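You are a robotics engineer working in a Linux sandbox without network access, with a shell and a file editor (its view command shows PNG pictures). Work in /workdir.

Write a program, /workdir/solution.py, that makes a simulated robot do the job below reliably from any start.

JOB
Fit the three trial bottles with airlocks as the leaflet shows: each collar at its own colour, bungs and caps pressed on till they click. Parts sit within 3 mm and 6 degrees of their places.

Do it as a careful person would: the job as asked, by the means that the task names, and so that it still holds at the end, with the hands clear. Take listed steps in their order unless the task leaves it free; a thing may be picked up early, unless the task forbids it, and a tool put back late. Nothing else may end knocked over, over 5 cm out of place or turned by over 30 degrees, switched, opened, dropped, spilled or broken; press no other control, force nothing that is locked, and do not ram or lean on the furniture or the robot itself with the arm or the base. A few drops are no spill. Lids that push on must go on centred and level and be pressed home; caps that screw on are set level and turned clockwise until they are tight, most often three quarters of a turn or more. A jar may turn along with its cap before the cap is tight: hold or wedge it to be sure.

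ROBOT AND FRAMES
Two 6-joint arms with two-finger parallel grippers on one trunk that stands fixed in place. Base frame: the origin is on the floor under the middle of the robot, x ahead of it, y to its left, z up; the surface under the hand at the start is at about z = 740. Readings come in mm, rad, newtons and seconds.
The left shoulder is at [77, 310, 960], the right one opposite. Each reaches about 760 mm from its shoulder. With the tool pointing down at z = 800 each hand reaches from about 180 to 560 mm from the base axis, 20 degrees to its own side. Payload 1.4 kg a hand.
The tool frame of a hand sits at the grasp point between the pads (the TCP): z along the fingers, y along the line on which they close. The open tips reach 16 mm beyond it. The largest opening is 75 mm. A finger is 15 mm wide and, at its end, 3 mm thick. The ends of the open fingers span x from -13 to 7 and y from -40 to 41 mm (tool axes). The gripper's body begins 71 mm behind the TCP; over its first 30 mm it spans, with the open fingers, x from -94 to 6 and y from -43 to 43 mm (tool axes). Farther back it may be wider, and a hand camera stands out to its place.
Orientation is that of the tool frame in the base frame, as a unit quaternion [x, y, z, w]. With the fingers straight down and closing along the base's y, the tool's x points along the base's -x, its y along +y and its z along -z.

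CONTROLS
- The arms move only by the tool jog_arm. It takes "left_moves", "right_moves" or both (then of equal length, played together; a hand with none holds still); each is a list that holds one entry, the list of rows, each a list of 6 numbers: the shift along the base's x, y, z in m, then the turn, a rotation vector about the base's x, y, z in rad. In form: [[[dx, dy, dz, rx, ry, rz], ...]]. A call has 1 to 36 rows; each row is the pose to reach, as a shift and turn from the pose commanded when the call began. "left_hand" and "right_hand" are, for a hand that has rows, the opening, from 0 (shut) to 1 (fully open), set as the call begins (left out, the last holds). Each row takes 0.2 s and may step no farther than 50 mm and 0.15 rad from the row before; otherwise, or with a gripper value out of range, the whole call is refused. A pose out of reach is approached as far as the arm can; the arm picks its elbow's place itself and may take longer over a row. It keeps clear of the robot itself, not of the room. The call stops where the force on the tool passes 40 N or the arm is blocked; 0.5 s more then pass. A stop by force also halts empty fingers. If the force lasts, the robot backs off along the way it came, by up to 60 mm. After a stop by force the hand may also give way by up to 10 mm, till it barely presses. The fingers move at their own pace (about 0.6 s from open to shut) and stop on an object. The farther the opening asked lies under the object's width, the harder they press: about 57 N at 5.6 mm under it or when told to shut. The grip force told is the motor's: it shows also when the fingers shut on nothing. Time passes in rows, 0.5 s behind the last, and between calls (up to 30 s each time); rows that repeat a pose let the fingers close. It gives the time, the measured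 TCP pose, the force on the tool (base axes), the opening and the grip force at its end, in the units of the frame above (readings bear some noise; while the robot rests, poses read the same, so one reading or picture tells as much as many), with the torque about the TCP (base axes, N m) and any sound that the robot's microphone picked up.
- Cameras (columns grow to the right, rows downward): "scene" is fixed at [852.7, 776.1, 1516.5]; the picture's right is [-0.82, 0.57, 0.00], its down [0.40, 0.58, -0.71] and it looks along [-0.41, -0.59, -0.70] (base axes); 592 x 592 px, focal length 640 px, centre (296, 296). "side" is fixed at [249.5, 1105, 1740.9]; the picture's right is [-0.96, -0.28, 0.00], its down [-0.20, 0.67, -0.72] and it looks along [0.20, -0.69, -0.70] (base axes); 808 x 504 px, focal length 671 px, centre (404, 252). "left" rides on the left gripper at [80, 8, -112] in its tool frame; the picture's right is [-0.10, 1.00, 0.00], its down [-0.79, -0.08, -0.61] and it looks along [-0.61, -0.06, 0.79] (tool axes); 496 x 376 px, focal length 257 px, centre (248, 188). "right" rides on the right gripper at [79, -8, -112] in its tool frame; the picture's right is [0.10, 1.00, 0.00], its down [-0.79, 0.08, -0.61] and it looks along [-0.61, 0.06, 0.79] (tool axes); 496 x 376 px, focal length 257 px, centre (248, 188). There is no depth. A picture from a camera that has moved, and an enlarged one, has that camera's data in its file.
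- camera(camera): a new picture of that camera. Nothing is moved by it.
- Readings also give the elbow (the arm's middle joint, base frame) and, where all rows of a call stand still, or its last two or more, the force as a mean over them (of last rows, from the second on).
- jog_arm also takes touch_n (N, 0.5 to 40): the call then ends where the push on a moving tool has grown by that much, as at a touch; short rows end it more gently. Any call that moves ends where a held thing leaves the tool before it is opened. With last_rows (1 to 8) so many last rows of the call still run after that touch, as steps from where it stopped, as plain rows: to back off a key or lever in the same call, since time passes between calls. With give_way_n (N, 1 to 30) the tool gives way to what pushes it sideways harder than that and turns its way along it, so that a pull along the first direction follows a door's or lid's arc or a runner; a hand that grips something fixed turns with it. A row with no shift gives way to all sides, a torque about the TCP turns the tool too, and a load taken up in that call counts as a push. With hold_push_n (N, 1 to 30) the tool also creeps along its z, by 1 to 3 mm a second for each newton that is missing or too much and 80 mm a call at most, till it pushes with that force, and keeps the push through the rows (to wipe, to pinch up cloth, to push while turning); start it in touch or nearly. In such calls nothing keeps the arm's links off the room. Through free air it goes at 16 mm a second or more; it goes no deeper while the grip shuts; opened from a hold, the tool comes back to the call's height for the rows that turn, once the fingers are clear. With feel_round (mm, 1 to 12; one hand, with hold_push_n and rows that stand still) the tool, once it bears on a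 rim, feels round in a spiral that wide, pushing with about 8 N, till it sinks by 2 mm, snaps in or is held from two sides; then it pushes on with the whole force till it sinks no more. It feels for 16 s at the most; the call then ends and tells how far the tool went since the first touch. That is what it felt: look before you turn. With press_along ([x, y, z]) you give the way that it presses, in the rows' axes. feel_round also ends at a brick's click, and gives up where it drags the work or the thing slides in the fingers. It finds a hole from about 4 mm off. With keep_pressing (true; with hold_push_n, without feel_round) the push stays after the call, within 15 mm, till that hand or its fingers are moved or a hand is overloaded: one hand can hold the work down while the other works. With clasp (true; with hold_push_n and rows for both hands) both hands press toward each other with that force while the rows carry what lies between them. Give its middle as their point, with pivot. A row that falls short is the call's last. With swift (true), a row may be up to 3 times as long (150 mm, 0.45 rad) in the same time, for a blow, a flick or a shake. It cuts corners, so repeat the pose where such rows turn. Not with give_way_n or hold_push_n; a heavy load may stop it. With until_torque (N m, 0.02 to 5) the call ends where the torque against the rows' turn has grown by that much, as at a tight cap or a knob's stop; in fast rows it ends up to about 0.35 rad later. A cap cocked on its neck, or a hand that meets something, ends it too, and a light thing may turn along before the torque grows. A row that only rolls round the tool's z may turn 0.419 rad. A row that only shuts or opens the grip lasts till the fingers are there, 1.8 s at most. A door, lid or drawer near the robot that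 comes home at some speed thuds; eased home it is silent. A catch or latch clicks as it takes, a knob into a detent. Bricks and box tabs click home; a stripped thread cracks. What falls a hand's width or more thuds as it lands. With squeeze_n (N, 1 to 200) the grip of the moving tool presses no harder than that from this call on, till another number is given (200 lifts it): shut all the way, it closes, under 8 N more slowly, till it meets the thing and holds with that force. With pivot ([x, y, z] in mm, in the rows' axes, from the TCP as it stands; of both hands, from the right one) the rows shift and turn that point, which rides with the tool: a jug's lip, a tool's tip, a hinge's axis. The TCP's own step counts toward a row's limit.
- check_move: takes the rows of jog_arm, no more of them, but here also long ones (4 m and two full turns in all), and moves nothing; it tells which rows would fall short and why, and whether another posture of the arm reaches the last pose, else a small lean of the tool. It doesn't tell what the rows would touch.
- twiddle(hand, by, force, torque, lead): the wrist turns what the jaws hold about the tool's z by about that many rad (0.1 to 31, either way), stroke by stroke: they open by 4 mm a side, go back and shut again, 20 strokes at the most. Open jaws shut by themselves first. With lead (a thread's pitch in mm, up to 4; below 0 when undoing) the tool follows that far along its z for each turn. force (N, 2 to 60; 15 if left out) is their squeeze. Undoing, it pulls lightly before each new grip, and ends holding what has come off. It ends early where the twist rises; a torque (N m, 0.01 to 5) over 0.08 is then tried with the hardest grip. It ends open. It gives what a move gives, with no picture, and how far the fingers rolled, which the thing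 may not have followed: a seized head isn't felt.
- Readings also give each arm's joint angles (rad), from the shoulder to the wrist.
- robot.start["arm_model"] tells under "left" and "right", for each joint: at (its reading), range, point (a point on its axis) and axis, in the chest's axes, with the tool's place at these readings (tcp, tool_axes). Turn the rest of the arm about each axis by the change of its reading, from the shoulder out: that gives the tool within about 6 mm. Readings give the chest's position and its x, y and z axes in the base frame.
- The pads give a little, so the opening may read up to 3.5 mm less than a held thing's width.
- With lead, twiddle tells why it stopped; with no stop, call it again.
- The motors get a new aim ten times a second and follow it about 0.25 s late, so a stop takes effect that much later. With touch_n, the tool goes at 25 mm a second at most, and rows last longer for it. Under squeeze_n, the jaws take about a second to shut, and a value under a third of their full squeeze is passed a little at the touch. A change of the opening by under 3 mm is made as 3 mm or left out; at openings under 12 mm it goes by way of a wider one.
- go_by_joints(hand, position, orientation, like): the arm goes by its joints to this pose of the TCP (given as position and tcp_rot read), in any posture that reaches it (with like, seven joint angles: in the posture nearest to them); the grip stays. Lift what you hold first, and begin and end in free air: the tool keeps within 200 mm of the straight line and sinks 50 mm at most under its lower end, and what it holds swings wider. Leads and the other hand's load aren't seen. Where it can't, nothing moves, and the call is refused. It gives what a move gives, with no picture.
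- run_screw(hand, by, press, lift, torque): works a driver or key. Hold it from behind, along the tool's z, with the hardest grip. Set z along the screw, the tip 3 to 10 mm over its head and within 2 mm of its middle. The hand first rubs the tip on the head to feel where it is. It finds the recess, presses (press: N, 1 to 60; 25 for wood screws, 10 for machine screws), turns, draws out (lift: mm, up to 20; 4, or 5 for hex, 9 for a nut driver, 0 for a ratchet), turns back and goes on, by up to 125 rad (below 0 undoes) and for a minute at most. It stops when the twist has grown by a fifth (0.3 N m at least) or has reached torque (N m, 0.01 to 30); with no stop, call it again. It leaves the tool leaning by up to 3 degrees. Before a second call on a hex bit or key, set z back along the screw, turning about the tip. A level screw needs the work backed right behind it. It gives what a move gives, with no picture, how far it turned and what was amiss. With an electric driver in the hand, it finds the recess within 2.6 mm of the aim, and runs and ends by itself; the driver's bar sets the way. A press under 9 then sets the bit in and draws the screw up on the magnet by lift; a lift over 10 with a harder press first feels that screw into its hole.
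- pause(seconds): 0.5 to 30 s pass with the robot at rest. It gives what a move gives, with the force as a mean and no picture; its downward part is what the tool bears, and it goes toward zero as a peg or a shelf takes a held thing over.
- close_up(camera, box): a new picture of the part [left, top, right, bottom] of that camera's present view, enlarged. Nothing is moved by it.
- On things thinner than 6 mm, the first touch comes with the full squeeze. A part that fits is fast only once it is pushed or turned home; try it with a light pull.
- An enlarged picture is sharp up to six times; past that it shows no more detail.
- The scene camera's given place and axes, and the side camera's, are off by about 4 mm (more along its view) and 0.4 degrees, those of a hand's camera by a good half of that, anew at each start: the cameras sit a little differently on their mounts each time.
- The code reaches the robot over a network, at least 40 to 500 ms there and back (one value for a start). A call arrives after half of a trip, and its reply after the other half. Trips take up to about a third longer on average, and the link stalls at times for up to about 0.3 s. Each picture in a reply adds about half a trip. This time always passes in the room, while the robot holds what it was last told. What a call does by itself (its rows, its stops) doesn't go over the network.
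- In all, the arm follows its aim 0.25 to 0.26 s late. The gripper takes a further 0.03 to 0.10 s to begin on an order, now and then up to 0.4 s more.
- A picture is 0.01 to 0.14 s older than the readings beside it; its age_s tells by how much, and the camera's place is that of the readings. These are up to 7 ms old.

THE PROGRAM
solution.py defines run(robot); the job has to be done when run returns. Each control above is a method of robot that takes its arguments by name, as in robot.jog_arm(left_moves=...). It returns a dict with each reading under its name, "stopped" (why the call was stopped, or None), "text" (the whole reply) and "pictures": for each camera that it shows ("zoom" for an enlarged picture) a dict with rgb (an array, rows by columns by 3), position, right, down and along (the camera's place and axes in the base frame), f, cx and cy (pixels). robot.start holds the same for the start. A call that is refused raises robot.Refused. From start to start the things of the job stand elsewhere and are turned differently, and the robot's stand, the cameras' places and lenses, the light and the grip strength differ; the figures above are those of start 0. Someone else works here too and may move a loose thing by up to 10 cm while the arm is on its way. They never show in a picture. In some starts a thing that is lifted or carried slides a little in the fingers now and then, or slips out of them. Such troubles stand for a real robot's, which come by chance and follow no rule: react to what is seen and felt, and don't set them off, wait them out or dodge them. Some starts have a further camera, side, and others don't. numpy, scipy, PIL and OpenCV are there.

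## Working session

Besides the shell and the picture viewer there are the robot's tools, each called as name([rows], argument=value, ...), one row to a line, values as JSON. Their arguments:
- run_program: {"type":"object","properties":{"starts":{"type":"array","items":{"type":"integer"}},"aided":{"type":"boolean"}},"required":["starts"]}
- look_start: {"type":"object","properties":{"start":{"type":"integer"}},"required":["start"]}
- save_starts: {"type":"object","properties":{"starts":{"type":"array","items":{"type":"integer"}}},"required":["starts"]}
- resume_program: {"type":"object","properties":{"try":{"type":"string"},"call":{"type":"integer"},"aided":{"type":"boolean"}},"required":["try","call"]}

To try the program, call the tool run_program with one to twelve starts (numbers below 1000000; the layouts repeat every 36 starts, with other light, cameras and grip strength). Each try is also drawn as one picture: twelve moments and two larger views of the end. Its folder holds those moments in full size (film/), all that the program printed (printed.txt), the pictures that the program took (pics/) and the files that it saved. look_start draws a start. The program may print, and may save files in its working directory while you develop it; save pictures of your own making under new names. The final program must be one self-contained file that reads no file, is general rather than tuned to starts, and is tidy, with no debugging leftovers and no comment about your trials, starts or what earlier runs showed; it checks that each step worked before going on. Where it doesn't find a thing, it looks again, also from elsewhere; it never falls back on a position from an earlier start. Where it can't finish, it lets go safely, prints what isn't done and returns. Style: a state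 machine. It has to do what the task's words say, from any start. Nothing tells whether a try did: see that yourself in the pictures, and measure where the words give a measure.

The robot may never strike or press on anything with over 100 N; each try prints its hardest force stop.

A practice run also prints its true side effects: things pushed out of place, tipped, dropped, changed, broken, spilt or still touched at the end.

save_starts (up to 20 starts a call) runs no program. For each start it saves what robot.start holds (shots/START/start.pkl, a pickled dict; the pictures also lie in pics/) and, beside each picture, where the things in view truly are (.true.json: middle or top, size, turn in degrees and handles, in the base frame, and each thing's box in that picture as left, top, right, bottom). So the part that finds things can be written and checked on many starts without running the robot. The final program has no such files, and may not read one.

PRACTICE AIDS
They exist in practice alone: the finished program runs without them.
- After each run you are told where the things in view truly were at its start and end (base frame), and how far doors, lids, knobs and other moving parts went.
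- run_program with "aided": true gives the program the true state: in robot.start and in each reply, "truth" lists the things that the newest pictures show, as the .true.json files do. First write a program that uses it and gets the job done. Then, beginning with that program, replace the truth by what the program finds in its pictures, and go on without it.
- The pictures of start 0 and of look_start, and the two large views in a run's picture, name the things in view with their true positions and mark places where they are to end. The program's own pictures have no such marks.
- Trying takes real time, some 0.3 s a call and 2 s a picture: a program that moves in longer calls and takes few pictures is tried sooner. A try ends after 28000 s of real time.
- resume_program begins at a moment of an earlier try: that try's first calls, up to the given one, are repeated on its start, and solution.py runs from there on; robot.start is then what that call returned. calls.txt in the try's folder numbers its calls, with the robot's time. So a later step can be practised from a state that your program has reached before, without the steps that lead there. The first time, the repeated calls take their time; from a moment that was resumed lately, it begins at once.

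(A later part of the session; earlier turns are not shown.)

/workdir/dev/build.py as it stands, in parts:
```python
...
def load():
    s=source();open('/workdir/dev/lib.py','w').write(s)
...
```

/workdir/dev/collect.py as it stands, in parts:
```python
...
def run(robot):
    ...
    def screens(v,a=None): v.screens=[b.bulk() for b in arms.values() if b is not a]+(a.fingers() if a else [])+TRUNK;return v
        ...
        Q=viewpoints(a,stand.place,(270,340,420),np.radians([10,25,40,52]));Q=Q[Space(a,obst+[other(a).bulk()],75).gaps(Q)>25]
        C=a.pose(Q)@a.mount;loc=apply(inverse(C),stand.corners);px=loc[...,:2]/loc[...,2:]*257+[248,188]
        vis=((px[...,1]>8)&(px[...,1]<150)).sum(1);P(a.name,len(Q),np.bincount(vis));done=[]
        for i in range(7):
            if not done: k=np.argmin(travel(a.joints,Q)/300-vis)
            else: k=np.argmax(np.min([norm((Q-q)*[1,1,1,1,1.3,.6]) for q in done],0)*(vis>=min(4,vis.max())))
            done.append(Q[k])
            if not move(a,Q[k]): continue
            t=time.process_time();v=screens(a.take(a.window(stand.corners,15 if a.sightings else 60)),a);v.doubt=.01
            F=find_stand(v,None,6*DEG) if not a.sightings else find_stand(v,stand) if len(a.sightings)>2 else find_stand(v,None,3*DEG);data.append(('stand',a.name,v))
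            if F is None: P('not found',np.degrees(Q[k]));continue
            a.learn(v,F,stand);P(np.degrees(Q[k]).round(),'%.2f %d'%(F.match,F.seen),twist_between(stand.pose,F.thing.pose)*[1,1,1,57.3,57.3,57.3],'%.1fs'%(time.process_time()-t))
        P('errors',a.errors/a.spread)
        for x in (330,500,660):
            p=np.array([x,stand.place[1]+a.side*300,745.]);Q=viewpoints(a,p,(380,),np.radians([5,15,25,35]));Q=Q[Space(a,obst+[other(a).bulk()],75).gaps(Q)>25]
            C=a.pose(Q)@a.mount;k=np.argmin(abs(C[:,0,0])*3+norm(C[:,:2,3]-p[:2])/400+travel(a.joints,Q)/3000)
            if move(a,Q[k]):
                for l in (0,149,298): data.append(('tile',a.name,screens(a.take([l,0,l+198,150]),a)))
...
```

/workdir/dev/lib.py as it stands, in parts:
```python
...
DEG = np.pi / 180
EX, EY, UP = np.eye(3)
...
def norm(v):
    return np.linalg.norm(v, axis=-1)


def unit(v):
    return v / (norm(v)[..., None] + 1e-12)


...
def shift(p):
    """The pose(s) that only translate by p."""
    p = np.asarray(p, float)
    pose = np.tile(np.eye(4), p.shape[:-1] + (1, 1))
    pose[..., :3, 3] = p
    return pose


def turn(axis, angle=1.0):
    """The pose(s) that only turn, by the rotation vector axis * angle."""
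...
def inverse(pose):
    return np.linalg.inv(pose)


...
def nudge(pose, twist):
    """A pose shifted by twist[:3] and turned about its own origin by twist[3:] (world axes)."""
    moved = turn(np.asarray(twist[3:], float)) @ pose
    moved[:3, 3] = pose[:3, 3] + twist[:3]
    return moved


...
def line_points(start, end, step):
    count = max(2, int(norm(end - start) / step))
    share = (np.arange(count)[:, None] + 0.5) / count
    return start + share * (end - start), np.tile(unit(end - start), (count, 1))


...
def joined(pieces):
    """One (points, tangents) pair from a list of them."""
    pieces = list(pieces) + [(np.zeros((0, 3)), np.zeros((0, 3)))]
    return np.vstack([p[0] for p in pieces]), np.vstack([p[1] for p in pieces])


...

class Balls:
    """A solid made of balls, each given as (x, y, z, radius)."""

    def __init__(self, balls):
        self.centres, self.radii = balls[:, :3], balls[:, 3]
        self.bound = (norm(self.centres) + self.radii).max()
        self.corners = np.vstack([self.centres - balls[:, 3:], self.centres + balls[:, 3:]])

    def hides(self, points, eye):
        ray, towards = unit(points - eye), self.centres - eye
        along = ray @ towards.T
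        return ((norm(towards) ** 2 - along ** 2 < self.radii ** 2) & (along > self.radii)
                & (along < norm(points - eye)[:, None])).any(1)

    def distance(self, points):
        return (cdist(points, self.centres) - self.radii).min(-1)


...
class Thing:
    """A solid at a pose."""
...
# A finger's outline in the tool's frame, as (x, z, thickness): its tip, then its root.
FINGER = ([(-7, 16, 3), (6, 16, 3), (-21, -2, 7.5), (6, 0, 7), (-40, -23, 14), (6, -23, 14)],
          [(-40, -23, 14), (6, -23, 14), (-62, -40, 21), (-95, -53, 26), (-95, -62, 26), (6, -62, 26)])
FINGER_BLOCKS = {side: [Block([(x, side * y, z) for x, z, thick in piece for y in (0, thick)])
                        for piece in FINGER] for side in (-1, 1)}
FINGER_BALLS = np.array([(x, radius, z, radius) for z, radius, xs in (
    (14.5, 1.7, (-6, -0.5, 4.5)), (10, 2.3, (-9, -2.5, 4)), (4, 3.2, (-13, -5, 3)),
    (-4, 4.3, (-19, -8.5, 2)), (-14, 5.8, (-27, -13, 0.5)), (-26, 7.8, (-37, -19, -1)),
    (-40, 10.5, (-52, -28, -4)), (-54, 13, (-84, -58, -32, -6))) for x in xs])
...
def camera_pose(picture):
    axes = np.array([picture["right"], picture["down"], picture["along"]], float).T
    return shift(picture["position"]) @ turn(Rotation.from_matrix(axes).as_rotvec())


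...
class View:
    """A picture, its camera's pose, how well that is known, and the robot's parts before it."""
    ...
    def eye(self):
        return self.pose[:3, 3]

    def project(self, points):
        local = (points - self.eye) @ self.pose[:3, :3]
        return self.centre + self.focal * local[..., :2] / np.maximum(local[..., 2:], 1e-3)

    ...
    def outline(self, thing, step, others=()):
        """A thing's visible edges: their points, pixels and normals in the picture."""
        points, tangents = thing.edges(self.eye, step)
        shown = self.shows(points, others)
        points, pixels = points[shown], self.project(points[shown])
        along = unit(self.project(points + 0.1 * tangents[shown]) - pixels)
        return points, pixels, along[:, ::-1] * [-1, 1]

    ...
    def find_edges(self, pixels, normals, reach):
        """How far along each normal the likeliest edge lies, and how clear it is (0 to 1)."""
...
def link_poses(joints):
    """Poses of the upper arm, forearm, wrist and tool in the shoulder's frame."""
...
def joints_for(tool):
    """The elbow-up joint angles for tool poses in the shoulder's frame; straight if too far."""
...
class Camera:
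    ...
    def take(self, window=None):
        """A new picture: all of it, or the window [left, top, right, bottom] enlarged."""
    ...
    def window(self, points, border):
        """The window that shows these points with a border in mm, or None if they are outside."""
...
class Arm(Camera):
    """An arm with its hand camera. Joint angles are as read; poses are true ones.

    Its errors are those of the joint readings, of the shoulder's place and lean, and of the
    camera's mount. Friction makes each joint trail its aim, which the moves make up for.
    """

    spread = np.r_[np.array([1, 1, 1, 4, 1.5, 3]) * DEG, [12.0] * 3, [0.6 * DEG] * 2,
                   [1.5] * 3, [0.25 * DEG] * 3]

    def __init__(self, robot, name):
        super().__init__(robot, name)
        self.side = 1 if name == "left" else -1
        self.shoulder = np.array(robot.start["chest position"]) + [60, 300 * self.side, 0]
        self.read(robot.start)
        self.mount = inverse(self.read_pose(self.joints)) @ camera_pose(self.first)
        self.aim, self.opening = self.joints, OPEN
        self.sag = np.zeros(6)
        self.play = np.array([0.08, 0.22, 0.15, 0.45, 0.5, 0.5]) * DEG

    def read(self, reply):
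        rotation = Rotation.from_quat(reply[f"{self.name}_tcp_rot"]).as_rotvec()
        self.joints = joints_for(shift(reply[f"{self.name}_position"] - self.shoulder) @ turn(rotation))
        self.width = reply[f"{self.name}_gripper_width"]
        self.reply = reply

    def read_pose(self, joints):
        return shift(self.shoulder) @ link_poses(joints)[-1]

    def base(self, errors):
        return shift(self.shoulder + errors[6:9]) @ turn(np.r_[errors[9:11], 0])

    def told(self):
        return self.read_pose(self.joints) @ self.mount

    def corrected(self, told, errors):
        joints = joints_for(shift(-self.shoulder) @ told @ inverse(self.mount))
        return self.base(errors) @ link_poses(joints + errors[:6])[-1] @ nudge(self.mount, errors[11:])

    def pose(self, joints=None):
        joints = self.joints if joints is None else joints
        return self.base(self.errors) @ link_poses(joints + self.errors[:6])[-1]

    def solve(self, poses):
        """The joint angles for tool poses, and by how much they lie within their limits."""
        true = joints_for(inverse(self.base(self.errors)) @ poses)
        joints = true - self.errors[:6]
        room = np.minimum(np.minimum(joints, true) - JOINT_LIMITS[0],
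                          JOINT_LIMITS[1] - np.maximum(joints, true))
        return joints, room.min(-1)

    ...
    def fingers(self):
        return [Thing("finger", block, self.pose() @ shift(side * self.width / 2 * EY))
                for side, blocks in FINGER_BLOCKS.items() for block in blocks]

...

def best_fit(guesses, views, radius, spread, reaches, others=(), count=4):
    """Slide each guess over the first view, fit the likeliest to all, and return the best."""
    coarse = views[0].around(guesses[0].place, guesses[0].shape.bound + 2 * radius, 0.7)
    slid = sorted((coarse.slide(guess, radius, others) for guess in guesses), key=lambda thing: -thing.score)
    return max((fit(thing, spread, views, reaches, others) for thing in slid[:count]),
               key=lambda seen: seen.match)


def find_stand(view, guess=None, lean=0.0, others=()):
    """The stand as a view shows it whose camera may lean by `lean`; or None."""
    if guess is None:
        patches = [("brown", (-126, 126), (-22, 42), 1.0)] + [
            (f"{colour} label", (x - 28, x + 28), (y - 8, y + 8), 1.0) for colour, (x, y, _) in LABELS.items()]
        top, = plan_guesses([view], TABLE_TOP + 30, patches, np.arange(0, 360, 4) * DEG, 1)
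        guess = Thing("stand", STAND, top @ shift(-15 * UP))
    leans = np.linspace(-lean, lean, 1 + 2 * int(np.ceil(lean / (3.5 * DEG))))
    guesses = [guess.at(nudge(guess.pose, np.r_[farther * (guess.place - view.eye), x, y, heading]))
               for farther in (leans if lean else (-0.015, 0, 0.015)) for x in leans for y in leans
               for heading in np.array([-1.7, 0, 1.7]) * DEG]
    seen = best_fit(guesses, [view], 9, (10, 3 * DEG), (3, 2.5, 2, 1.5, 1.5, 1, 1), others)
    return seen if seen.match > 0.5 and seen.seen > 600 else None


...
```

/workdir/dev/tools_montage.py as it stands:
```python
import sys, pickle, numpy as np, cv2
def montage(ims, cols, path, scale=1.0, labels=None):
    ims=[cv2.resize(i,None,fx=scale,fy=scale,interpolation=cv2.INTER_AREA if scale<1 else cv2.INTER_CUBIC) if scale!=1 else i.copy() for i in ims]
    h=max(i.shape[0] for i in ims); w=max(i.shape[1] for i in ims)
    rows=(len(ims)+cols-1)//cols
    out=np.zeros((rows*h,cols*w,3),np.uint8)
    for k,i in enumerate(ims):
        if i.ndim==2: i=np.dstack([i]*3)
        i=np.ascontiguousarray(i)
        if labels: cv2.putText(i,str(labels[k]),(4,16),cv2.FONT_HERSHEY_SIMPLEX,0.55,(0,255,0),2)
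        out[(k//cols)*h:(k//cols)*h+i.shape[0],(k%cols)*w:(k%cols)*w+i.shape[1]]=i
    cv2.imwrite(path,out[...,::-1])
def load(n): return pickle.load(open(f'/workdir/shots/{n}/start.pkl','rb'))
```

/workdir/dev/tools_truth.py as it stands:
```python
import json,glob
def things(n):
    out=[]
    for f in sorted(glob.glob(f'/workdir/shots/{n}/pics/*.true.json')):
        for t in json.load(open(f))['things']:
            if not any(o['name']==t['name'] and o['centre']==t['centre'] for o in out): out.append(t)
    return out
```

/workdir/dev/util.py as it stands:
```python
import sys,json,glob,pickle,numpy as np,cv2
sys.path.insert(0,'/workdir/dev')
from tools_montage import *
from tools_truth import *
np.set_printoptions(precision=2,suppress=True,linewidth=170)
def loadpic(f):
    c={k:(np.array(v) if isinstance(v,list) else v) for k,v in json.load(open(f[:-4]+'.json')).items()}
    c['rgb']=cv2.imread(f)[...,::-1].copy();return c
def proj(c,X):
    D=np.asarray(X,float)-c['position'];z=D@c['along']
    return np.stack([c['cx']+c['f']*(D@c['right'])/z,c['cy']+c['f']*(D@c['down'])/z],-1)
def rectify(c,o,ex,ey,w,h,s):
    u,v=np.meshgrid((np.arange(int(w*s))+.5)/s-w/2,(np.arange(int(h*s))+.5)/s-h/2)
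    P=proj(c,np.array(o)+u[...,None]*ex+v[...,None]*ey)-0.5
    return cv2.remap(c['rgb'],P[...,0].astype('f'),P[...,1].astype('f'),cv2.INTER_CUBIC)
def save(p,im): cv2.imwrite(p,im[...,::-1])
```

```bash
cat /workdir/runs/010_start8/out.txt
```

```text
  move 1 0.00s [0.38 0.29 1.18] None 2.9
  move 1 0.00s [-0.82 -1.39  0.58] None 6.8
scene 0.7753469066311469 0.7836981701301737 [431.37 195.42 755.39] [-0. -0.  1.] [431.26 195.86 755.  ] [ 0.31  0.3   0.21 -0.21  0.34 -0.07]
side no stand
left 254 [ 7  5 12 20 47 30 64 17 52]
  move 1 0.00s [-1.6   0.8  -1.01] None 15.9
[ 37. -16. 129.  59.  41. -28.] 0.81 1996 [ 7.52  7.4   2.72  0.49 -1.24  0.6 ] 3.4s
  move 2 0.01s [-0.25  0.37 -1.34] None 29.7
[-99. -31. 159.  64. -53.  75.] 0.84 1996 [-11.56 -12.29  -7.67  -1.05  -0.1   -0.23] 2.8s
  move 1 0.00s [ 0.03 -0.1   0.13] None 39.5
[-39.  33.  71.  81. -28. -58.] 0.75 1599 [-1.63  4.18  3.31 -0.69  0.75  0.4 ] 2.8s
  move 1 0.00s [-1.46  0.49 -0.59] None 47.7
[-11.  26.  74.  82.  11. 102.] 0.77 1883 [-5.88  3.12 -0.29  0.33  0.42  0.08] 0.3s
  move 1 0.00s [-1.45 -0.07  0.88] None 50.6
[-20. -34. 148.  31.   2.  80.] 0.86 1996 [-0.11 -1.17  2.9  -0.3   0.32  0.1 ] 0.3s
  move 2 0.01s [-0.09 -0.61 -1.49] None 58.0
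[-23. -29. 144.  33. -13. -97.] 0.71 1723 [ 1.78 -0.55  1.59 -0.   -0.24  0.2 ] 0.2s
  move 2 0.01s [-0.84 -0.16 -0.95] None 67.4
[-60.  23. 105.  64. -38.  72.] 0.74 1883 [-2.62  1.61  0.54  0.44 -0.03 -0.16] 0.3s
errors [ 0.32  0.18  1.58  0.28 -0.29  0.51  1.09  0.06  0.05 -0.46 -0.98  2.27  0.32 -2.99 -0.45 -0.85 -0.03]
  move 1 0.00s [-0.32 -3.65 -0.11] None 79.1
  move 1 0.00s [-0.45 -0.46  0.39] None 86.8
  move 1 0.00s [-1.23 -0.37 -0.99] None 93.3
  move 1 0.00s [ 1.36  0.01 -0.13] None 98.3
right 87 [15  4 18  8 11  6  9  5 11]
  move 1 0.00s [-1.5  -0.39  0.05] None 103.3
[ 34.  17.  93.  39. -27.   1.] 0.72 1883 [ 0.02  4.1   8.29  1.26 -1.18 -0.28] 3.0s
  move 1 0.00s [-1.26  0.25  0.6 ] None 110.1
[78. 35. 65. 61. 37. 98.] 0.73 1715 [ 3.72  3.74  4.57  0.24 -0.55 -0.13] 2.5s
  move 1 0.00s [-0.53 -0.95 -1.02] None 117.4
[ 80.  14. 108.  25.  34. -30.] 0.73 1731 [ 0.13 -0.83  1.39  0.26 -0.04  0.3 ] 2.5s
  move 1 0.00s [ 1.41 -1.61 -0.88] None 123.7
[  27.   41.   56.   70.  -39. -108.] 0.77 1704 [-1.34  4.21 -3.89  1.91 -0.23  0.71] 0.2s
  move 1 0.00s [-0.38  0.28 -1.06] None 127.8
[ 64.  46.  51.  59.  15. -12.] 0.76 1774 [ 1.28 -2.75  0.85 -0.16  0.   -0.36] 0.3s
  move 1 0.00s [-0.52 -1.33 -2.34] None 131.7
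[61. 23. 97. 23. 18. 60.] 0.73 1723 [ 1.6  -2.09  1.95  0.12 -0.13 -0.32] 0.3s
  move 2 0.01s [ 2.34 -0.79 -0.84] None 135.4
[ 36.  49.  52.  57. -27.  29.] 0.76 1579 [-1.35  0.6   0.29 -0.23  0.18  0.23] 0.3s
errors [ 0.01  0.27 -0.18  0.39 -0.32 -0.08  0.7   0.26  0.07 -1.16 -0.25 -1.42 -0.72 -1.06  0.34 -0.21  0.27]
  move 1 0.00s [-0.32 -0.09  0.04] None 142.1
  move 1 0.00s [-0.6   0.39  0.2 ] None 149.5
  move 1 0.00s [-1.33 -0.06 -1.21] None 156.2
  move 1 0.00s [ 0.58 -0.19 -0.03] None 163.7
```

```bash
cd /workdir/dev; cat > own1.py <<'E'
from util import *
from lib import *
from prof import draw
log=pickle.load(open('/workdir/runs/007_start0/log.pkl','rb'))
own=[l for l in log if l[0]=='own'];ims=[];S=load(0)
for i in (0,2,4,5,7,9):
    l=own[i];h=l[1];print(h,l[2],len(l))
    T=shift(S[h+'_position'])@turn(Rotation.from_quat(S[h+'_tcp_rot']).as_rotvec());m=inverse(T)@camera_pose(S['pictures'][h])
    pic=dict(l[3]);v=View(pic,m);im=cv2.resize((255*(v.rgb/255)**.5).astype('uint8'),None,fx=2,fy=2,interpolation=cv2.INTER_CUBIC)
    F=[Thing('f',b,shift(s*l[2]/2*EY)) for s,B in FINGER_BLOCKS.items() for b in B]
    for f in F:
        for u in v.outline(f,2.0)[1]: cv2.circle(im,(int(u[0]*2),int(u[1]*2)),1,(0,255,0),-1)
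    ims.append(im[250:,100:892])
montage(ims,2,'/workdir/tmp/a.png',1)
E
python3 own1.py
```

```text
left 0.0 7
left 37.0 7
left 75.0 7
right 0.0 7
right 37.0 7
right 75.0 7
```

View /workdir/tmp/a.png

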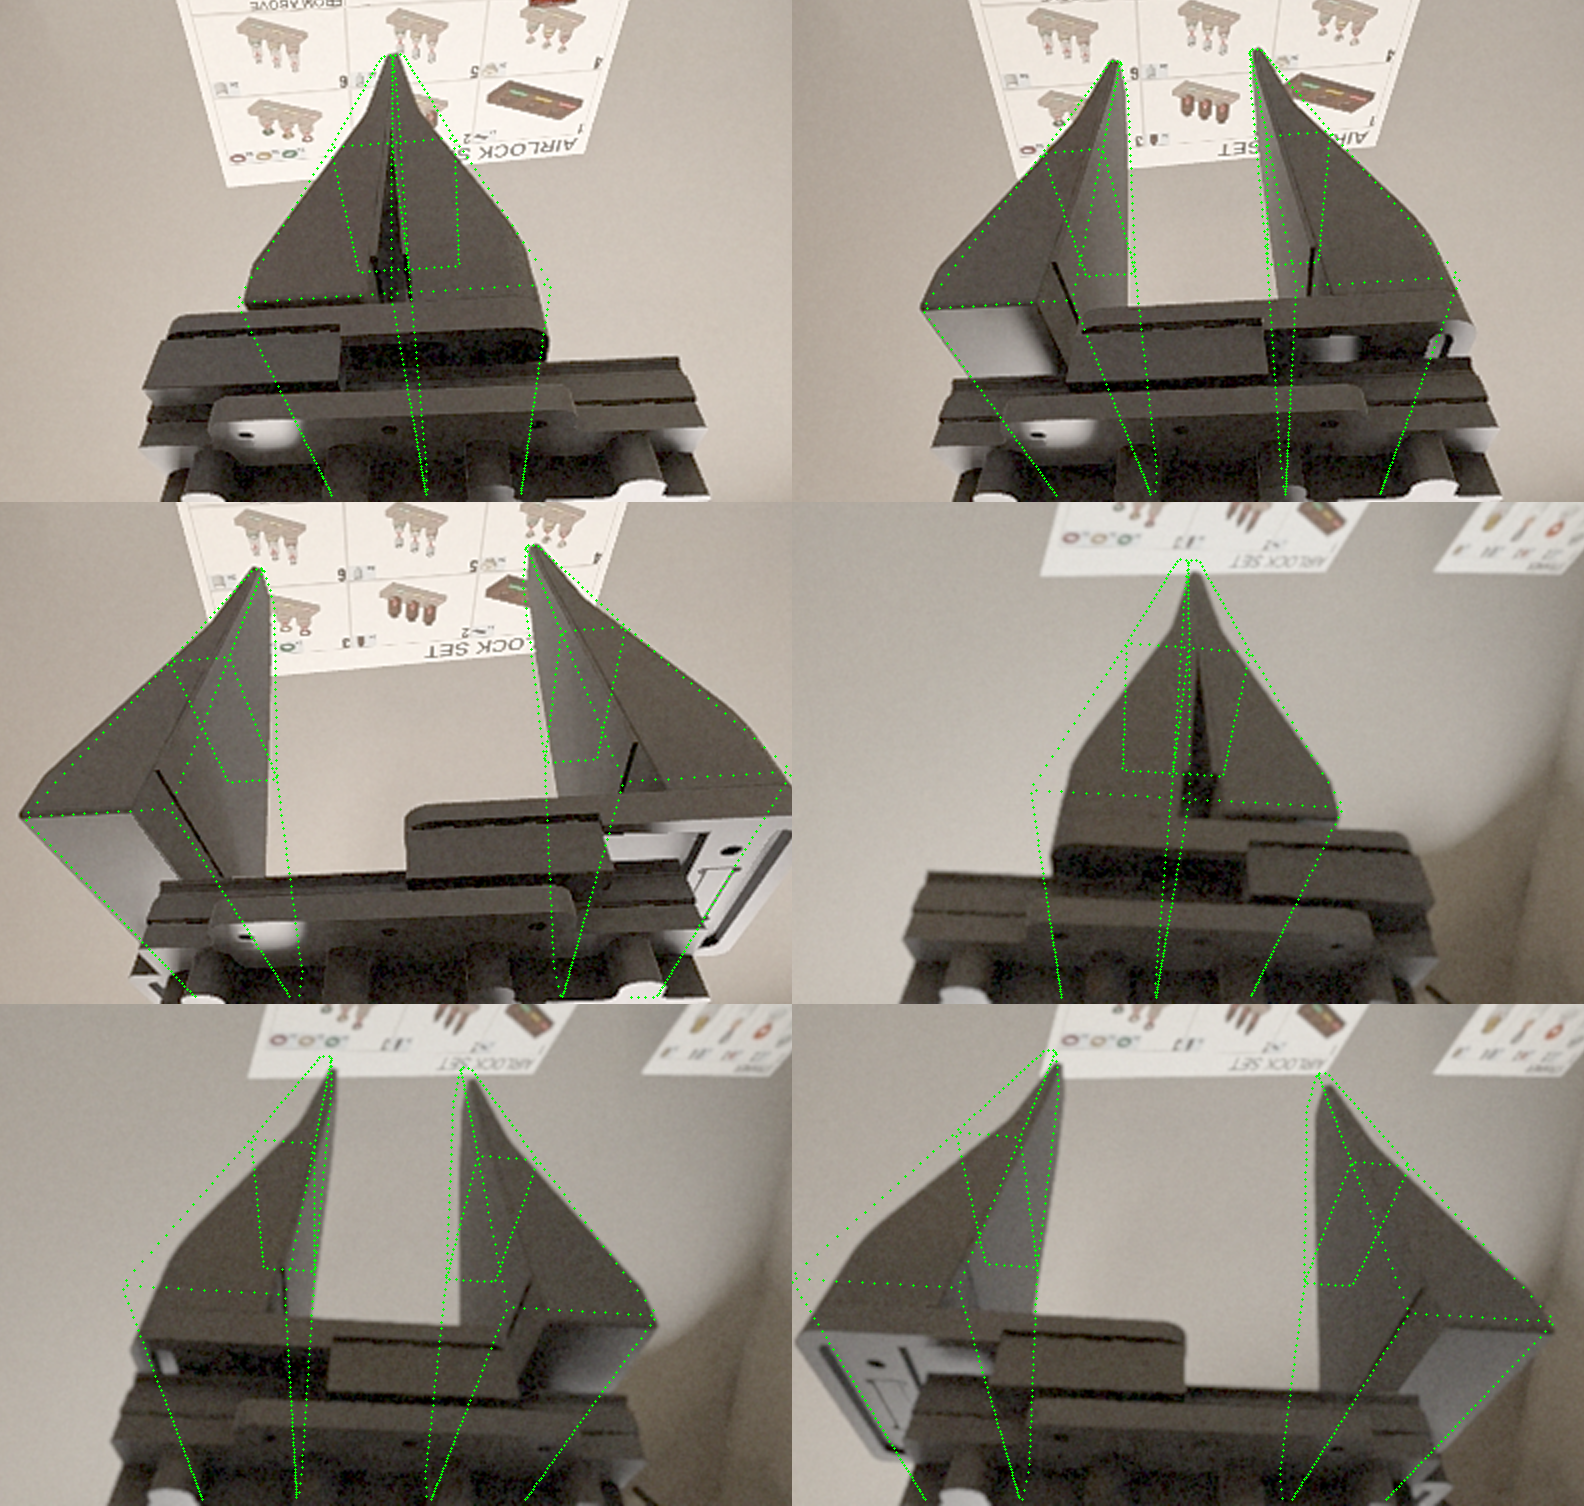

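```bash
cd /workdir/dev; cat > own2.py <<'E'
from util import *
from lib import *
from prof import draw
V=[]
for n in range(36):
  S=load(n)
  for h in('left','right'):
    T=shift(S[h+'_position'])@turn(Rotation.from_quat(S[h+'_tcp_rot']).as_rotvec());m=inverse(T)@camera_pose(S['pictures'][h]);v=View(S['pictures'][h],m);v.picture=None;V.append(v);v.tensor
ZO=np.array([14,6,-2,-10,-28,-46.]);ZI=np.array([12,-2,-20,-36.])
x=np.r_[2.7,3.8,5.5,8.5,16,23.5, -10,-21,-37,-57, 16.]
def lines(x):
    L=[]
    for s in(-1,1):
        L.append(np.c_[np.full(6,6),s*(37.5+x[:6]),ZO]);L.append(np.c_[x[6:10],np.full(4,s*37.5),ZI]);L.append(np.array([[6,s*38.2,x[10]],[6,s*39.3,x[10]]]))
    return L
N=[]
def pts(x):
    P=[];T=[]
    for l in lines(x):
        for k,(a,b) in enumerate(zip(l,l[1:])):
            t=(np.arange(6)+.5)[:,None]/6;P.append(a+t*(b-a));T.append(np.tile(unit(b-a),(6,1)))
    return np.vstack(P),np.vstack(T)
D=np.zeros((len(V),3))
for reach in (9,7,5,4,3,2,2,1.5,1.5):
    rows=[];rhs=[];P,T=pts(x);J=[(pts(x+np.eye(11)[k]*.01)[0]-P)/.01 for k in range(11)];H=np.zeros((11+3*len(V),)*2);g=np.zeros(len(H));res=[]
    for i,v in enumerate(V):
        u=v.project(P+D[i]);n=unit(v.project(P+D[i]+.1*T)-u)[:,::-1]*[-1,1];gap,w=v.find_edges(u,n,reach);w=w/(1+(gap/(.5*reach))**2)**2
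        G=np.stack([((v.project(P+D[i]+.01*e)-u)*n).sum(1)/.01 for e in np.eye(3)],1)
        A=np.c_[np.stack([(G*j).sum(1) for j in J],1)*(reach<6),G];ix=np.r_[:11,11+3*i:14+3*i]
        H[np.ix_(ix,ix)]+=A.T@(A*w[:,None]);g[ix]+=A.T@(w*gap);res.append((gap,w))
    H[:11,:11]+=np.eye(11)*.1;H[11:,11:]+=np.eye(3*len(V))*.05;g[11:]-=D.ravel()*.05
    d=np.linalg.solve(H,g);x=x+d[:11];D+=d[11:].reshape(-1,3)
    print(reach,x,D.mean(0),D.std(0),np.sqrt(np.mean([(a*a*b).sum()/b.sum() for a,b in res])))
ax=V[0].pose[:3,:3];print('camera axes',(D@ax).std(0),(D@ax).mean(0),np.abs(D@ax).max(0));print(D[[0,1,16,17]]);print(np.sort([b.mean() for a,b in res])[:12])
ims=[]
for i in (1,16,np.argmin([b.mean() for a,b in res]),np.argmax(abs(D@ax)[:,2])):
    v=V[i];im=cv2.resize((255*(v.rgb/255)**.6).astype('uint8'),None,fx=2,fy=2,interpolation=cv2.INTER_CUBIC)
    for u in v.project(P+D[i]): cv2.circle(im,(int(u[0]*2),int(u[1]*2)),1,(0,255,0),-1)
    ims.append(im[250:600,100:892])
montage(ims,2,'/workdir/tmp/a.png',1)
E
python3 own2.py
```

```text
9 [  2.7   3.8   5.5   8.5  16.   23.5 -10.  -21.  -37.  -57.   16. ] [ 0.33  0.02 -2.89] [1.38 1.11 2.04] 2.4942587128185227
7 [  2.7   3.8   5.5   8.5  16.   23.5 -10.  -21.  -37.  -57.   16. ] [ 0.35 -0.01 -3.7 ] [1.67 1.39 2.09] 1.3503869402438473
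5 [  2.92   4.36   5.69   7.33  15.1   22.57 -10.48 -21.64 -31.8  -52.01  16.92] [ 0.23 -0.04 -2.89] [1.84 1.51 2.12] 1.0362091993523932
4 [  2.65   4.11   5.52   6.99  14.53  22.09 -10.49 -21.55 -32.4  -44.96  16.26] [ 0.47 -0.07 -2.61] [1.87 1.57 2.05] 0.45445766834704415
3 [  2.54   3.97   5.41   6.81  14.26  21.86 -10.16 -21.21 -32.37 -43.74  15.73] [ 0.53 -0.07 -2.26] [1.86 1.61 2.  ] 0.3063287452350773
2 [  2.54   3.96   5.41   6.79  14.21  21.83 -10.   -21.1  -32.28 -43.6   15.62] [ 0.53 -0.07 -2.15] [1.86 1.62 2.01] 0.24033115094985563
2 [  2.54   3.97   5.41   6.78  14.21  21.83  -9.93 -21.06 -32.25 -43.55  15.6 ] [ 0.51 -0.07 -2.11] [1.86 1.62 2.01] 0.23271674100713335
1.5 [  2.57   4.     5.44   6.82  14.23  21.87  -9.76 -20.93 -32.11 -43.46  15.6 ] [ 0.45 -0.08 -2.  ] [1.87 1.62 2.  ] 0.21113592572396192
1.5 [  2.59   4.01   5.46   6.83  14.24  21.88  -9.7  -20.88 -32.06 -43.42  15.6 ] [ 0.42 -0.08 -1.95] [1.87 1.62 2.  ] 0.21037172323093448
camera axes [1.62 1.29 2.41] [-0.11  0.86 -1.8 ] [3.79 3.91 6.59]
[[ 2.56  0.09 -3.24]
 [-1.93  2.12 -2.76]
 [-1.87 -1.    0.82]
 [ 3.29  1.87 -2.57]]
[0.41 0.46 0.61 0.63 0.65 0.66 0.68 0.7  0.7  0.7  0.71 0.72]
```

View /workdir/tmp/a.png

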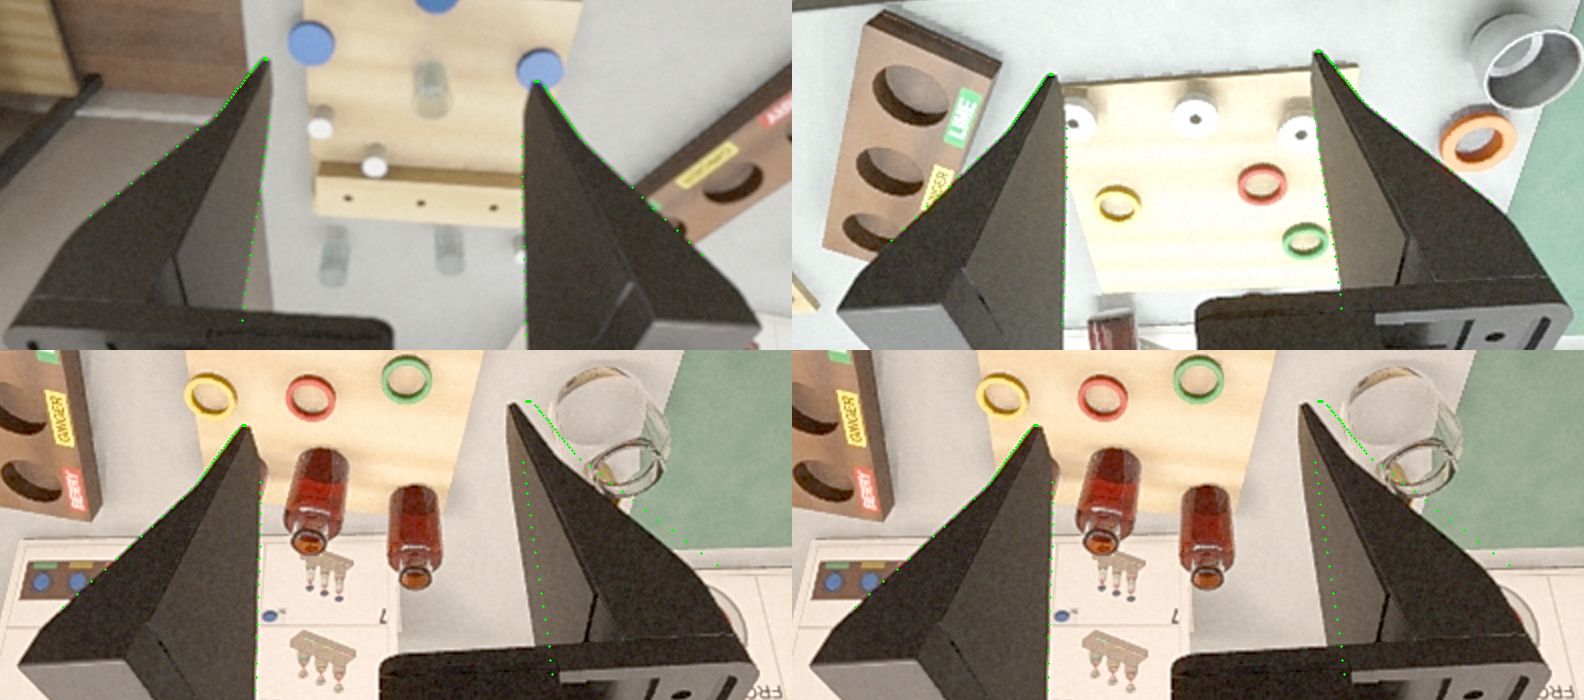

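```bash
cd /workdir; python3 - <<'E'
s=open('/workdir/src/10_geometry.py').read()
s=s.replace('''class Balls:''','''class Wire:
    """Edges alone, given as chains of points."""

    def __init__(self, chains):
        self.chains = [np.array(chain, float) for chain in chains]
        self.bound = norm(np.vstack(self.chains)).max()
        self.step = self.bound / 50

    def edges(self, eye, step):
        return joined(line_points(a, b, step) for chain in self.chains for a, b in zip(chain, chain[1:]))


class Balls:''')
open('/workdir/src/10_geometry.py','w').write(s)
s=open('/workdir/src/20_shapes.py').read()
a=s.index("FINGER = (");b=s.index("FINGER_BLOCKS")
s=s[:a]+'''FINGER = ([(-7, 16, 2.7), (6.5, 16, 2.7), (-22, -2, 6), (-30, -12, 7.5), (6.5, -12, 7.5)],
          [(-30, -12, 7.5), (6.5, -12, 7.5), (-62, -38, 19), (-95, -55, 26), (6.5, -55, 26)])
'''+s[b:]
s=s.replace('''FINGER_BALLS =''','''OPEN_FINGERS = Wire([[(x, side * y, z) for x, y, z in chain] for side in (-1, 1) for chain in (
    [(6.4, 40.1, 12.05), (6.4, 44.35, -11.95), (6.4, 59.4, -47.95)],
    [(-9.3, 37.5, 10.05), (-20.5, 37.5, -3.95), (-31.6, 37.5, -21.95)],
    [(6.4, 38.2, 13.65), (6.4, 39.3, 13.65)])])
FINGER_BALLS =''')
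s=s.replace('''    (14.5, 1.7, (-6, -0.5, 4.5)), (10, 2.3, (-9, -2.5, 4)), (4, 3.2, (-13, -5, 3)),
    (-4, 4.3, (-19, -8.5, 2)), (-14, 5.8, (-27, -13, 0.5)), (-26, 7.8, (-37, -19, -1)),''','''    (14.5, 1.5, (-6, -0.5, 4.7)), (10, 2, (-10, -3, 4.5)), (4, 2.6, (-14, -5, 4)),
    (-4, 3.4, (-20, -8.5, 3)), (-14, 4.8, (-28, -13, 1.5)), (-26, 7.2, (-38, -19, -0.5)),''')
open('/workdir/src/20_shapes.py','w').write(s)
s=open('/workdir/src/40_robot.py').read()
s=s.replace('''[12.0] * 3, [0.6 * DEG] * 2,
                   [1.5] * 3, [0.25 * DEG] * 3]''','''[12.0] * 3, [0.6 * DEG] * 2,
                   [0.5] * 3, [0.25 * DEG] * 3]''')
s=s.replace('''        self.mount = inverse(self.read_pose(self.joints)) @ camera_pose(self.first)
''','''        self.told_mount = self.mount = inverse(self.read_pose(self.joints)) @ camera_pose(self.first)
''')
s=s.replace("return self.read_pose(self.joints) @ self.mount","return self.read_pose(self.joints) @ self.told_mount")
s=s.replace('''        joints = joints_for(shift(-self.shoulder) @ told @ inverse(self.mount))
        return self.base(errors) @ link_poses(joints + errors[:6])[-1] @ nudge(self.mount, errors[11:])
''','''        joints = joints_for(shift(-self.shoulder) @ told @ inverse(self.told_mount))
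        tool = self.base(errors) @ link_poses(joints + errors[:6])[-1]
        return tool @ nudge(np.eye(4), errors[11:]) @ self.mount

    def check_mount(self):
        """Learn where the camera truly sits from the edges of the open fingers."""
        view = View(self.take().picture, self.told_mount)
        view.doubt = 0.01
        guesses = [Thing("fingers", OPEN_FINGERS, shift(deeper * view.pose[:3, 2])) for deeper in range(-8, 9, 2)]
        seen = best_fit(guesses, [view], 6, (3, 1e-4), (2, 1.5, 1, 1))
        if seen.match > 0.55:
            self.mount = inverse(seen.thing.pose) @ self.told_mount
        return seen.match > 0.55
''')
open('/workdir/src/40_robot.py','w').write(s)
s=open('/workdir/src/50_finding.py').read()
a=s.index("def best_fit");b=s.index("def find_stand")
open('/workdir/src/30_vision.py','a').write('\n\n'+s[a:b].rstrip()+'\n')
open('/workdir/src/50_finding.py','w').write(s[:a]+s[b:])
s=open('/workdir/dev/collect.py').read()
s=s.replace("            t=time.process_time();v=screens(a.take(a.window(stand","            if a.mount is a.told_mount: P('mount',a.check_mount(),a.mount[:3,3]-a.told_mount[:3,3])\n            t=time.process_time();v=screens(a.take(a.window(stand")
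s=s.replace("if len(a.sightings)>2 else find_stand(v,None,3*DEG)","if len(a.sightings)>3 else find_stand(v,None,3*DEG)")
open('/workdir/dev/collect.py','w').write(s)
E
cd dev; python3 build.py; cat > own3.py <<'E'
from util import *
from lib import *
class R:
    def __init__(s,S): s.start=S
    def camera(s,camera): return s.start
D=[]
for n in range(36):
  for h in('left','right'):
    a=Arm(R(load(n)),h);ok=a.check_mount();D.append(a.mount[:3,3]-a.told_mount[:3,3])
    if not ok: print(n,h,'fail')
D=np.array(D);print(D.mean(0),D.std(0),(D@a.mount[:3,:3]).std(0),abs(D).max(0))
E
python3 own3.py
```

```text
[-0.    0.13  0.12] [1.96 1.71 1.93] [1.72 1.23 2.45] [5.02 4.72 4.82]
```

run_program(starts=[2,18,21,33])

```text
start 2: the program ran to its end; ended at 173 s after 77 calls; force stops 0; side effects: none; picture: runs/011_start2/film.png
truly, at the start (base frame, mm): trial bottle stand middle [476.0, 153.0, 755.0], turned 43.0 degrees; amber bottle middle [547.0, 499.0, 800.0], turned -91.0 degrees; red collar middle [498.0, 405.0, 755.0], turned -172.0 degrees; airlock body middle [581.0, -243.0, 771.0], turned 121.0 degrees; airlock bell middle [296.0, -9.0, 753.0], turned 7.0 degrees; amber bottle middle [622.0, 431.0, 790.0], turned 49.0 degrees; yellow collar middle [477.0, 315.0, 755.0], turned 161.0 degrees; airlock body middle [614.0, 105.0, 756.0], turned 17.0 degrees; airlock bell middle [608.0, -150.0, 753.0], turned 1.0 degrees; amber bottle middle [662.0, 329.0, 777.0], turned 83.0 degrees; green collar middle [481.0, 484.0, 755.0], turned 157.0 degrees; airlock body middle [592.0, -79.0, 771.0], turned 88.0 degrees; airlock bell middle [304.0, -196.0, 753.0], turned 135.0 degrees; bung middle [357.0, 536.0, 762.0], turned 90.0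 degrees; airlock cap middle [317.0, -71.0, 751.0], turned 156.0 degrees; bung middle [381.0, 420.0, 762.0], turned -91.0 degrees
truly, at the end (base frame, mm): trial bottle stand middle [476.0, 153.0, 755.0], turned 43.0 degrees; amber bottle middle [547.0, 499.0, 800.0], turned -91.0 degrees; red collar middle [498.0, 405.0, 755.0], turned -172.0 degrees; airlock body middle [581.0, -243.0, 771.0], turned 121.0 degrees; airlock bell middle [296.0, -9.0, 753.0], turned 7.0 degrees; amber bottle middle [622.0, 431.0, 790.0], turned 49.0 degrees; yellow collar middle [477.0, 315.0, 755.0], turned 161.0 degrees; airlock body middle [614.0, 105.0, 756.0], turned 17.0 degrees; airlock bell middle [608.0, -150.0, 753.0], turned 1.0 degrees; amber bottle middle [662.0, 329.0, 777.0], turned 83.0 degrees; green collar middle [481.0, 484.0, 755.0], turned 157.0 degrees; airlock body middle [592.0, -79.0, 771.0], turned 88.0 degrees; airlock bell middle [304.0, -196.0, 753.0], turned 135.0 degrees; bung middle [357.0, 536.0, 762.0], turned 90.0 degrees; airlock cap middle [317.0, -71.0, 751.0], turned 156.0 degrees; bung middle [381.0, 420.0, 762.0], turned -91.0 degrees

start 18: the program ran to its end; ended at 182 s after 78 calls; force stops 0; side effects: none; picture: runs/011_start18/film.png
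truly, at the start (base frame, mm): trial bottle stand middle [508.0, 168.0, 755.0], turned -86.0 degrees; amber bottle middle [572.0, 558.0, 790.0], turned -162.0 degrees; red collar middle [377.0, 448.0, 755.0], turned -88.0 degrees; airlock body middle [502.0, 13.0, 770.0], turned 124.0 degrees; airlock bell middle [244.0, 1.0, 753.0], turned 153.0 degrees; amber bottle middle [492.0, 432.0, 800.0], turned 9.0 degrees; yellow collar middle [412.0, 386.0, 755.0], turned 100.0 degrees; airlock body middle [313.0, -6.0, 781.0], turned -120.0 degrees; airlock bell middle [548.0, -86.0, 753.0], turned 64.0 degrees; amber bottle middle [605.0, 351.0, 765.0], turned 86.0 degrees; green collar middle [373.0, 561.0, 755.0], turned 103.0 degrees; airlock body middle [573.0, -161.0, 771.0], turned 136.0 degrees; airlock bell middle [268.0, -206.0, 750.0], turned -78.0 degrees; bung middle [297.0, 500.0, 762.0], turned 134.0 degrees; airlock cap middle [338.0, -86.0, 755.0], turned -30.0 degrees; bung middle [297.0, 445.0, 762.0], turned -88.0 degrees
truly, at the end (base frame, mm): trial bottle stand middle [508.0, 168.0, 755.0], turned -86.0 degrees; amber bottle middle [572.0, 558.0, 790.0], turned -162.0 degrees; red collar middle [377.0, 448.0, 755.0], turned -88.0 degrees; airlock body middle [502.0, 13.0, 770.0], turned 124.0 degrees; airlock bell middle [244.0, 1.0, 753.0], turned 153.0 degrees; amber bottle middle [492.0, 432.0, 800.0], turned 9.0 degrees; yellow collar middle [412.0, 386.0, 755.0], turned 100.0 degrees; airlock body middle [313.0, -6.0, 781.0], turned -120.0 degrees; airlock bell middle [548.0, -86.0, 753.0], turned 64.0 degrees; amber bottle middle [605.0, 351.0, 765.0], turned 86.0 degrees; green collar middle [373.0, 561.0, 755.0], turned 103.0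 degrees; airlock body middle [573.0, -161.0, 771.0], turned 136.0 degrees; airlock bell middle [268.0, -206.0, 750.0], turned -78.0 degrees; bung middle [297.0, 500.0, 762.0], turned 134.0 degrees; airlock cap middle [338.0, -86.0, 755.0], turned -30.0 degrees; bung middle [297.0, 445.0, 762.0], turned -88.0 degrees

start 21: the program ran to its end; ended at 141 s after 76 calls; force stops 0; side effects: none; picture: runs/011_start21/film.png
truly, at the start (base frame, mm): trial bottle stand middle [519.0, 103.0, 755.0], turned 27.0 degrees; amber bottle middle [646.0, 487.0, 790.0], turned 109.0 degrees; red collar middle [490.0, 381.0, 755.0], turned 135.0 degrees; airlock body middle [707.0, -268.0, 755.0], turned 85.0 degrees; airlock bell middle [432.0, -198.0, 763.0], turned -23.0 degrees; amber bottle middle [560.0, 376.0, 800.0], turned -96.0 degrees; yellow collar middle [455.0, 273.0, 755.0], turned 18.0 degrees; airlock body middle [535.0, -239.0, 781.0], turned 164.0 degrees; airlock bell middle [540.0, -190.0, 763.0], turned -75.0 degrees; amber bottle middle [667.0, 376.0, 790.0], turned 78.0 degrees; green collar middle [483.0, 464.0, 755.0], turned -96.0 degrees; airlock body middle [626.0, -102.0, 781.0], turned 121.0 degrees; airlock bell middle [661.0, -201.0, 753.0], turned 92.0 degrees; bung middle [378.0, 534.0, 754.0], turned 95.0 degrees; airlock cap middle [379.0, -82.0, 754.0], turned 47.0 degrees; bung middle [415.0, 401.0, 762.0], turned 139.0 degrees
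truly, at the end (base frame, mm): trial bottle stand middle [519.0, 103.0, 755.0], turned 27.0 degrees; amber bottle middle [646.0, 487.0, 790.0], turned 109.0 degrees; red collar middle [490.0, 381.0, 755.0], turned 135.0 degrees; airlock body middle [707.0, -268.0, 755.0], turned 85.0 degrees; airlock bell middle [432.0, -198.0, 763.0], turned -23.0 degrees; amber bottle middle [560.0, 376.0, 800.0], turned -96.0 degrees; yellow collar middle [455.0, 273.0, 755.0], turned 18.0 degrees; airlock body middle [535.0, -239.0, 781.0], turned 164.0 degrees; airlock bell middle [540.0, -190.0, 763.0], turned -75.0 degrees; amber bottle middle [667.0, 376.0, 790.0], turned 78.0 degrees; green collar middle [483.0, 464.0, 755.0], turned -96.0 degrees; airlock body middle [626.0, -102.0, 781.0], turned 121.0 degrees; airlock bell middle [661.0, -201.0, 753.0], turned 92.0 degrees; bung middle [378.0, 534.0, 754.0], turned 95.0 degrees; airlock cap middle [379.0, -82.0, 754.0], turned 47.0 degrees; bung middle [415.0, 401.0, 762.0], turned 139.0 degrees

start 33: the program ran to its end; ended at 117 s after 76 calls; force stops 0; side effects: none; picture: runs/011_start33/film.png
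truly, at the start (base frame, mm): trial bottle stand middle [290.0, 218.0, 755.0], turned 165.0 degrees; amber bottle middle [380.0, 594.0, 800.0], turned 0.0 degrees; red collar middle [320.0, 502.0, 755.0], turned -62.0 degrees; airlock body middle [500.0, -179.0, 771.0], turned -131.0 degrees; airlock bell middle [435.0, -182.0, 753.0], turned 16.0 degrees; amber bottle middle [534.0, 478.0, 765.0], turned 101.0 degrees; yellow collar middle [326.0, 432.0, 755.0], turned 87.0 degrees; airlock body middle [520.0, -60.0, 771.0], turned -101.0 degrees; airlock bell middle [203.0, -17.0, 753.0], turned 142.0 degrees; amber bottle middle [527.0, 426.0, 785.0], turned 171.0 degrees; green collar middle [302.0, 609.0, 755.0], turned -54.0 degrees; airlock body middle [396.0, -8.0, 781.0], turned 176.0 degrees; airlock bell middle [492.0, 23.0, 763.0], turned 146.0 degrees; bung middle [182.0, 534.0, 754.0], turned 102.0 degrees; airlock cap middle [329.0, -41.0, 755.0], turned -107.0 degrees; bung middle [227.0, 456.0, 762.0], turned -96.0 degrees
truly, at the end (base frame, mm): trial bottle stand middle [290.0, 218.0, 755.0], turned 165.0 degrees; amber bottle middle [380.0, 594.0, 800.0], turned 0.0 degrees; red collar middle [320.0, 502.0, 755.0], turned -62.0 degrees; airlock body middle [500.0, -179.0, 771.0], turned -131.0 degrees; airlock bell middle [435.0, -182.0, 753.0], turned 16.0 degrees; amber bottle middle [534.0, 478.0, 765.0], turned 101.0 degrees; yellow collar middle [326.0, 432.0, 755.0], turned 87.0 degrees; airlock body middle [520.0, -60.0, 771.0], turned -101.0 degrees; airlock bell middle [203.0, -17.0, 753.0], turned 142.0 degrees; amber bottle middle [527.0, 426.0, 785.0], turned 171.0 degrees; green collar middle [302.0, 609.0, 755.0], turned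 -54.0 degrees; airlock body middle [396.0, -8.0, 781.0], turned 176.0 degrees; airlock bell middle [492.0, 23.0, 763.0], turned 146.0 degrees; bung middle [182.0, 534.0, 754.0], turned 102.0 degrees; airlock cap middle [329.0, -41.0, 755.0], turned -107.0 degrees; bung middle [227.0, 456.0, 762.0], turned -96.0 degrees
```

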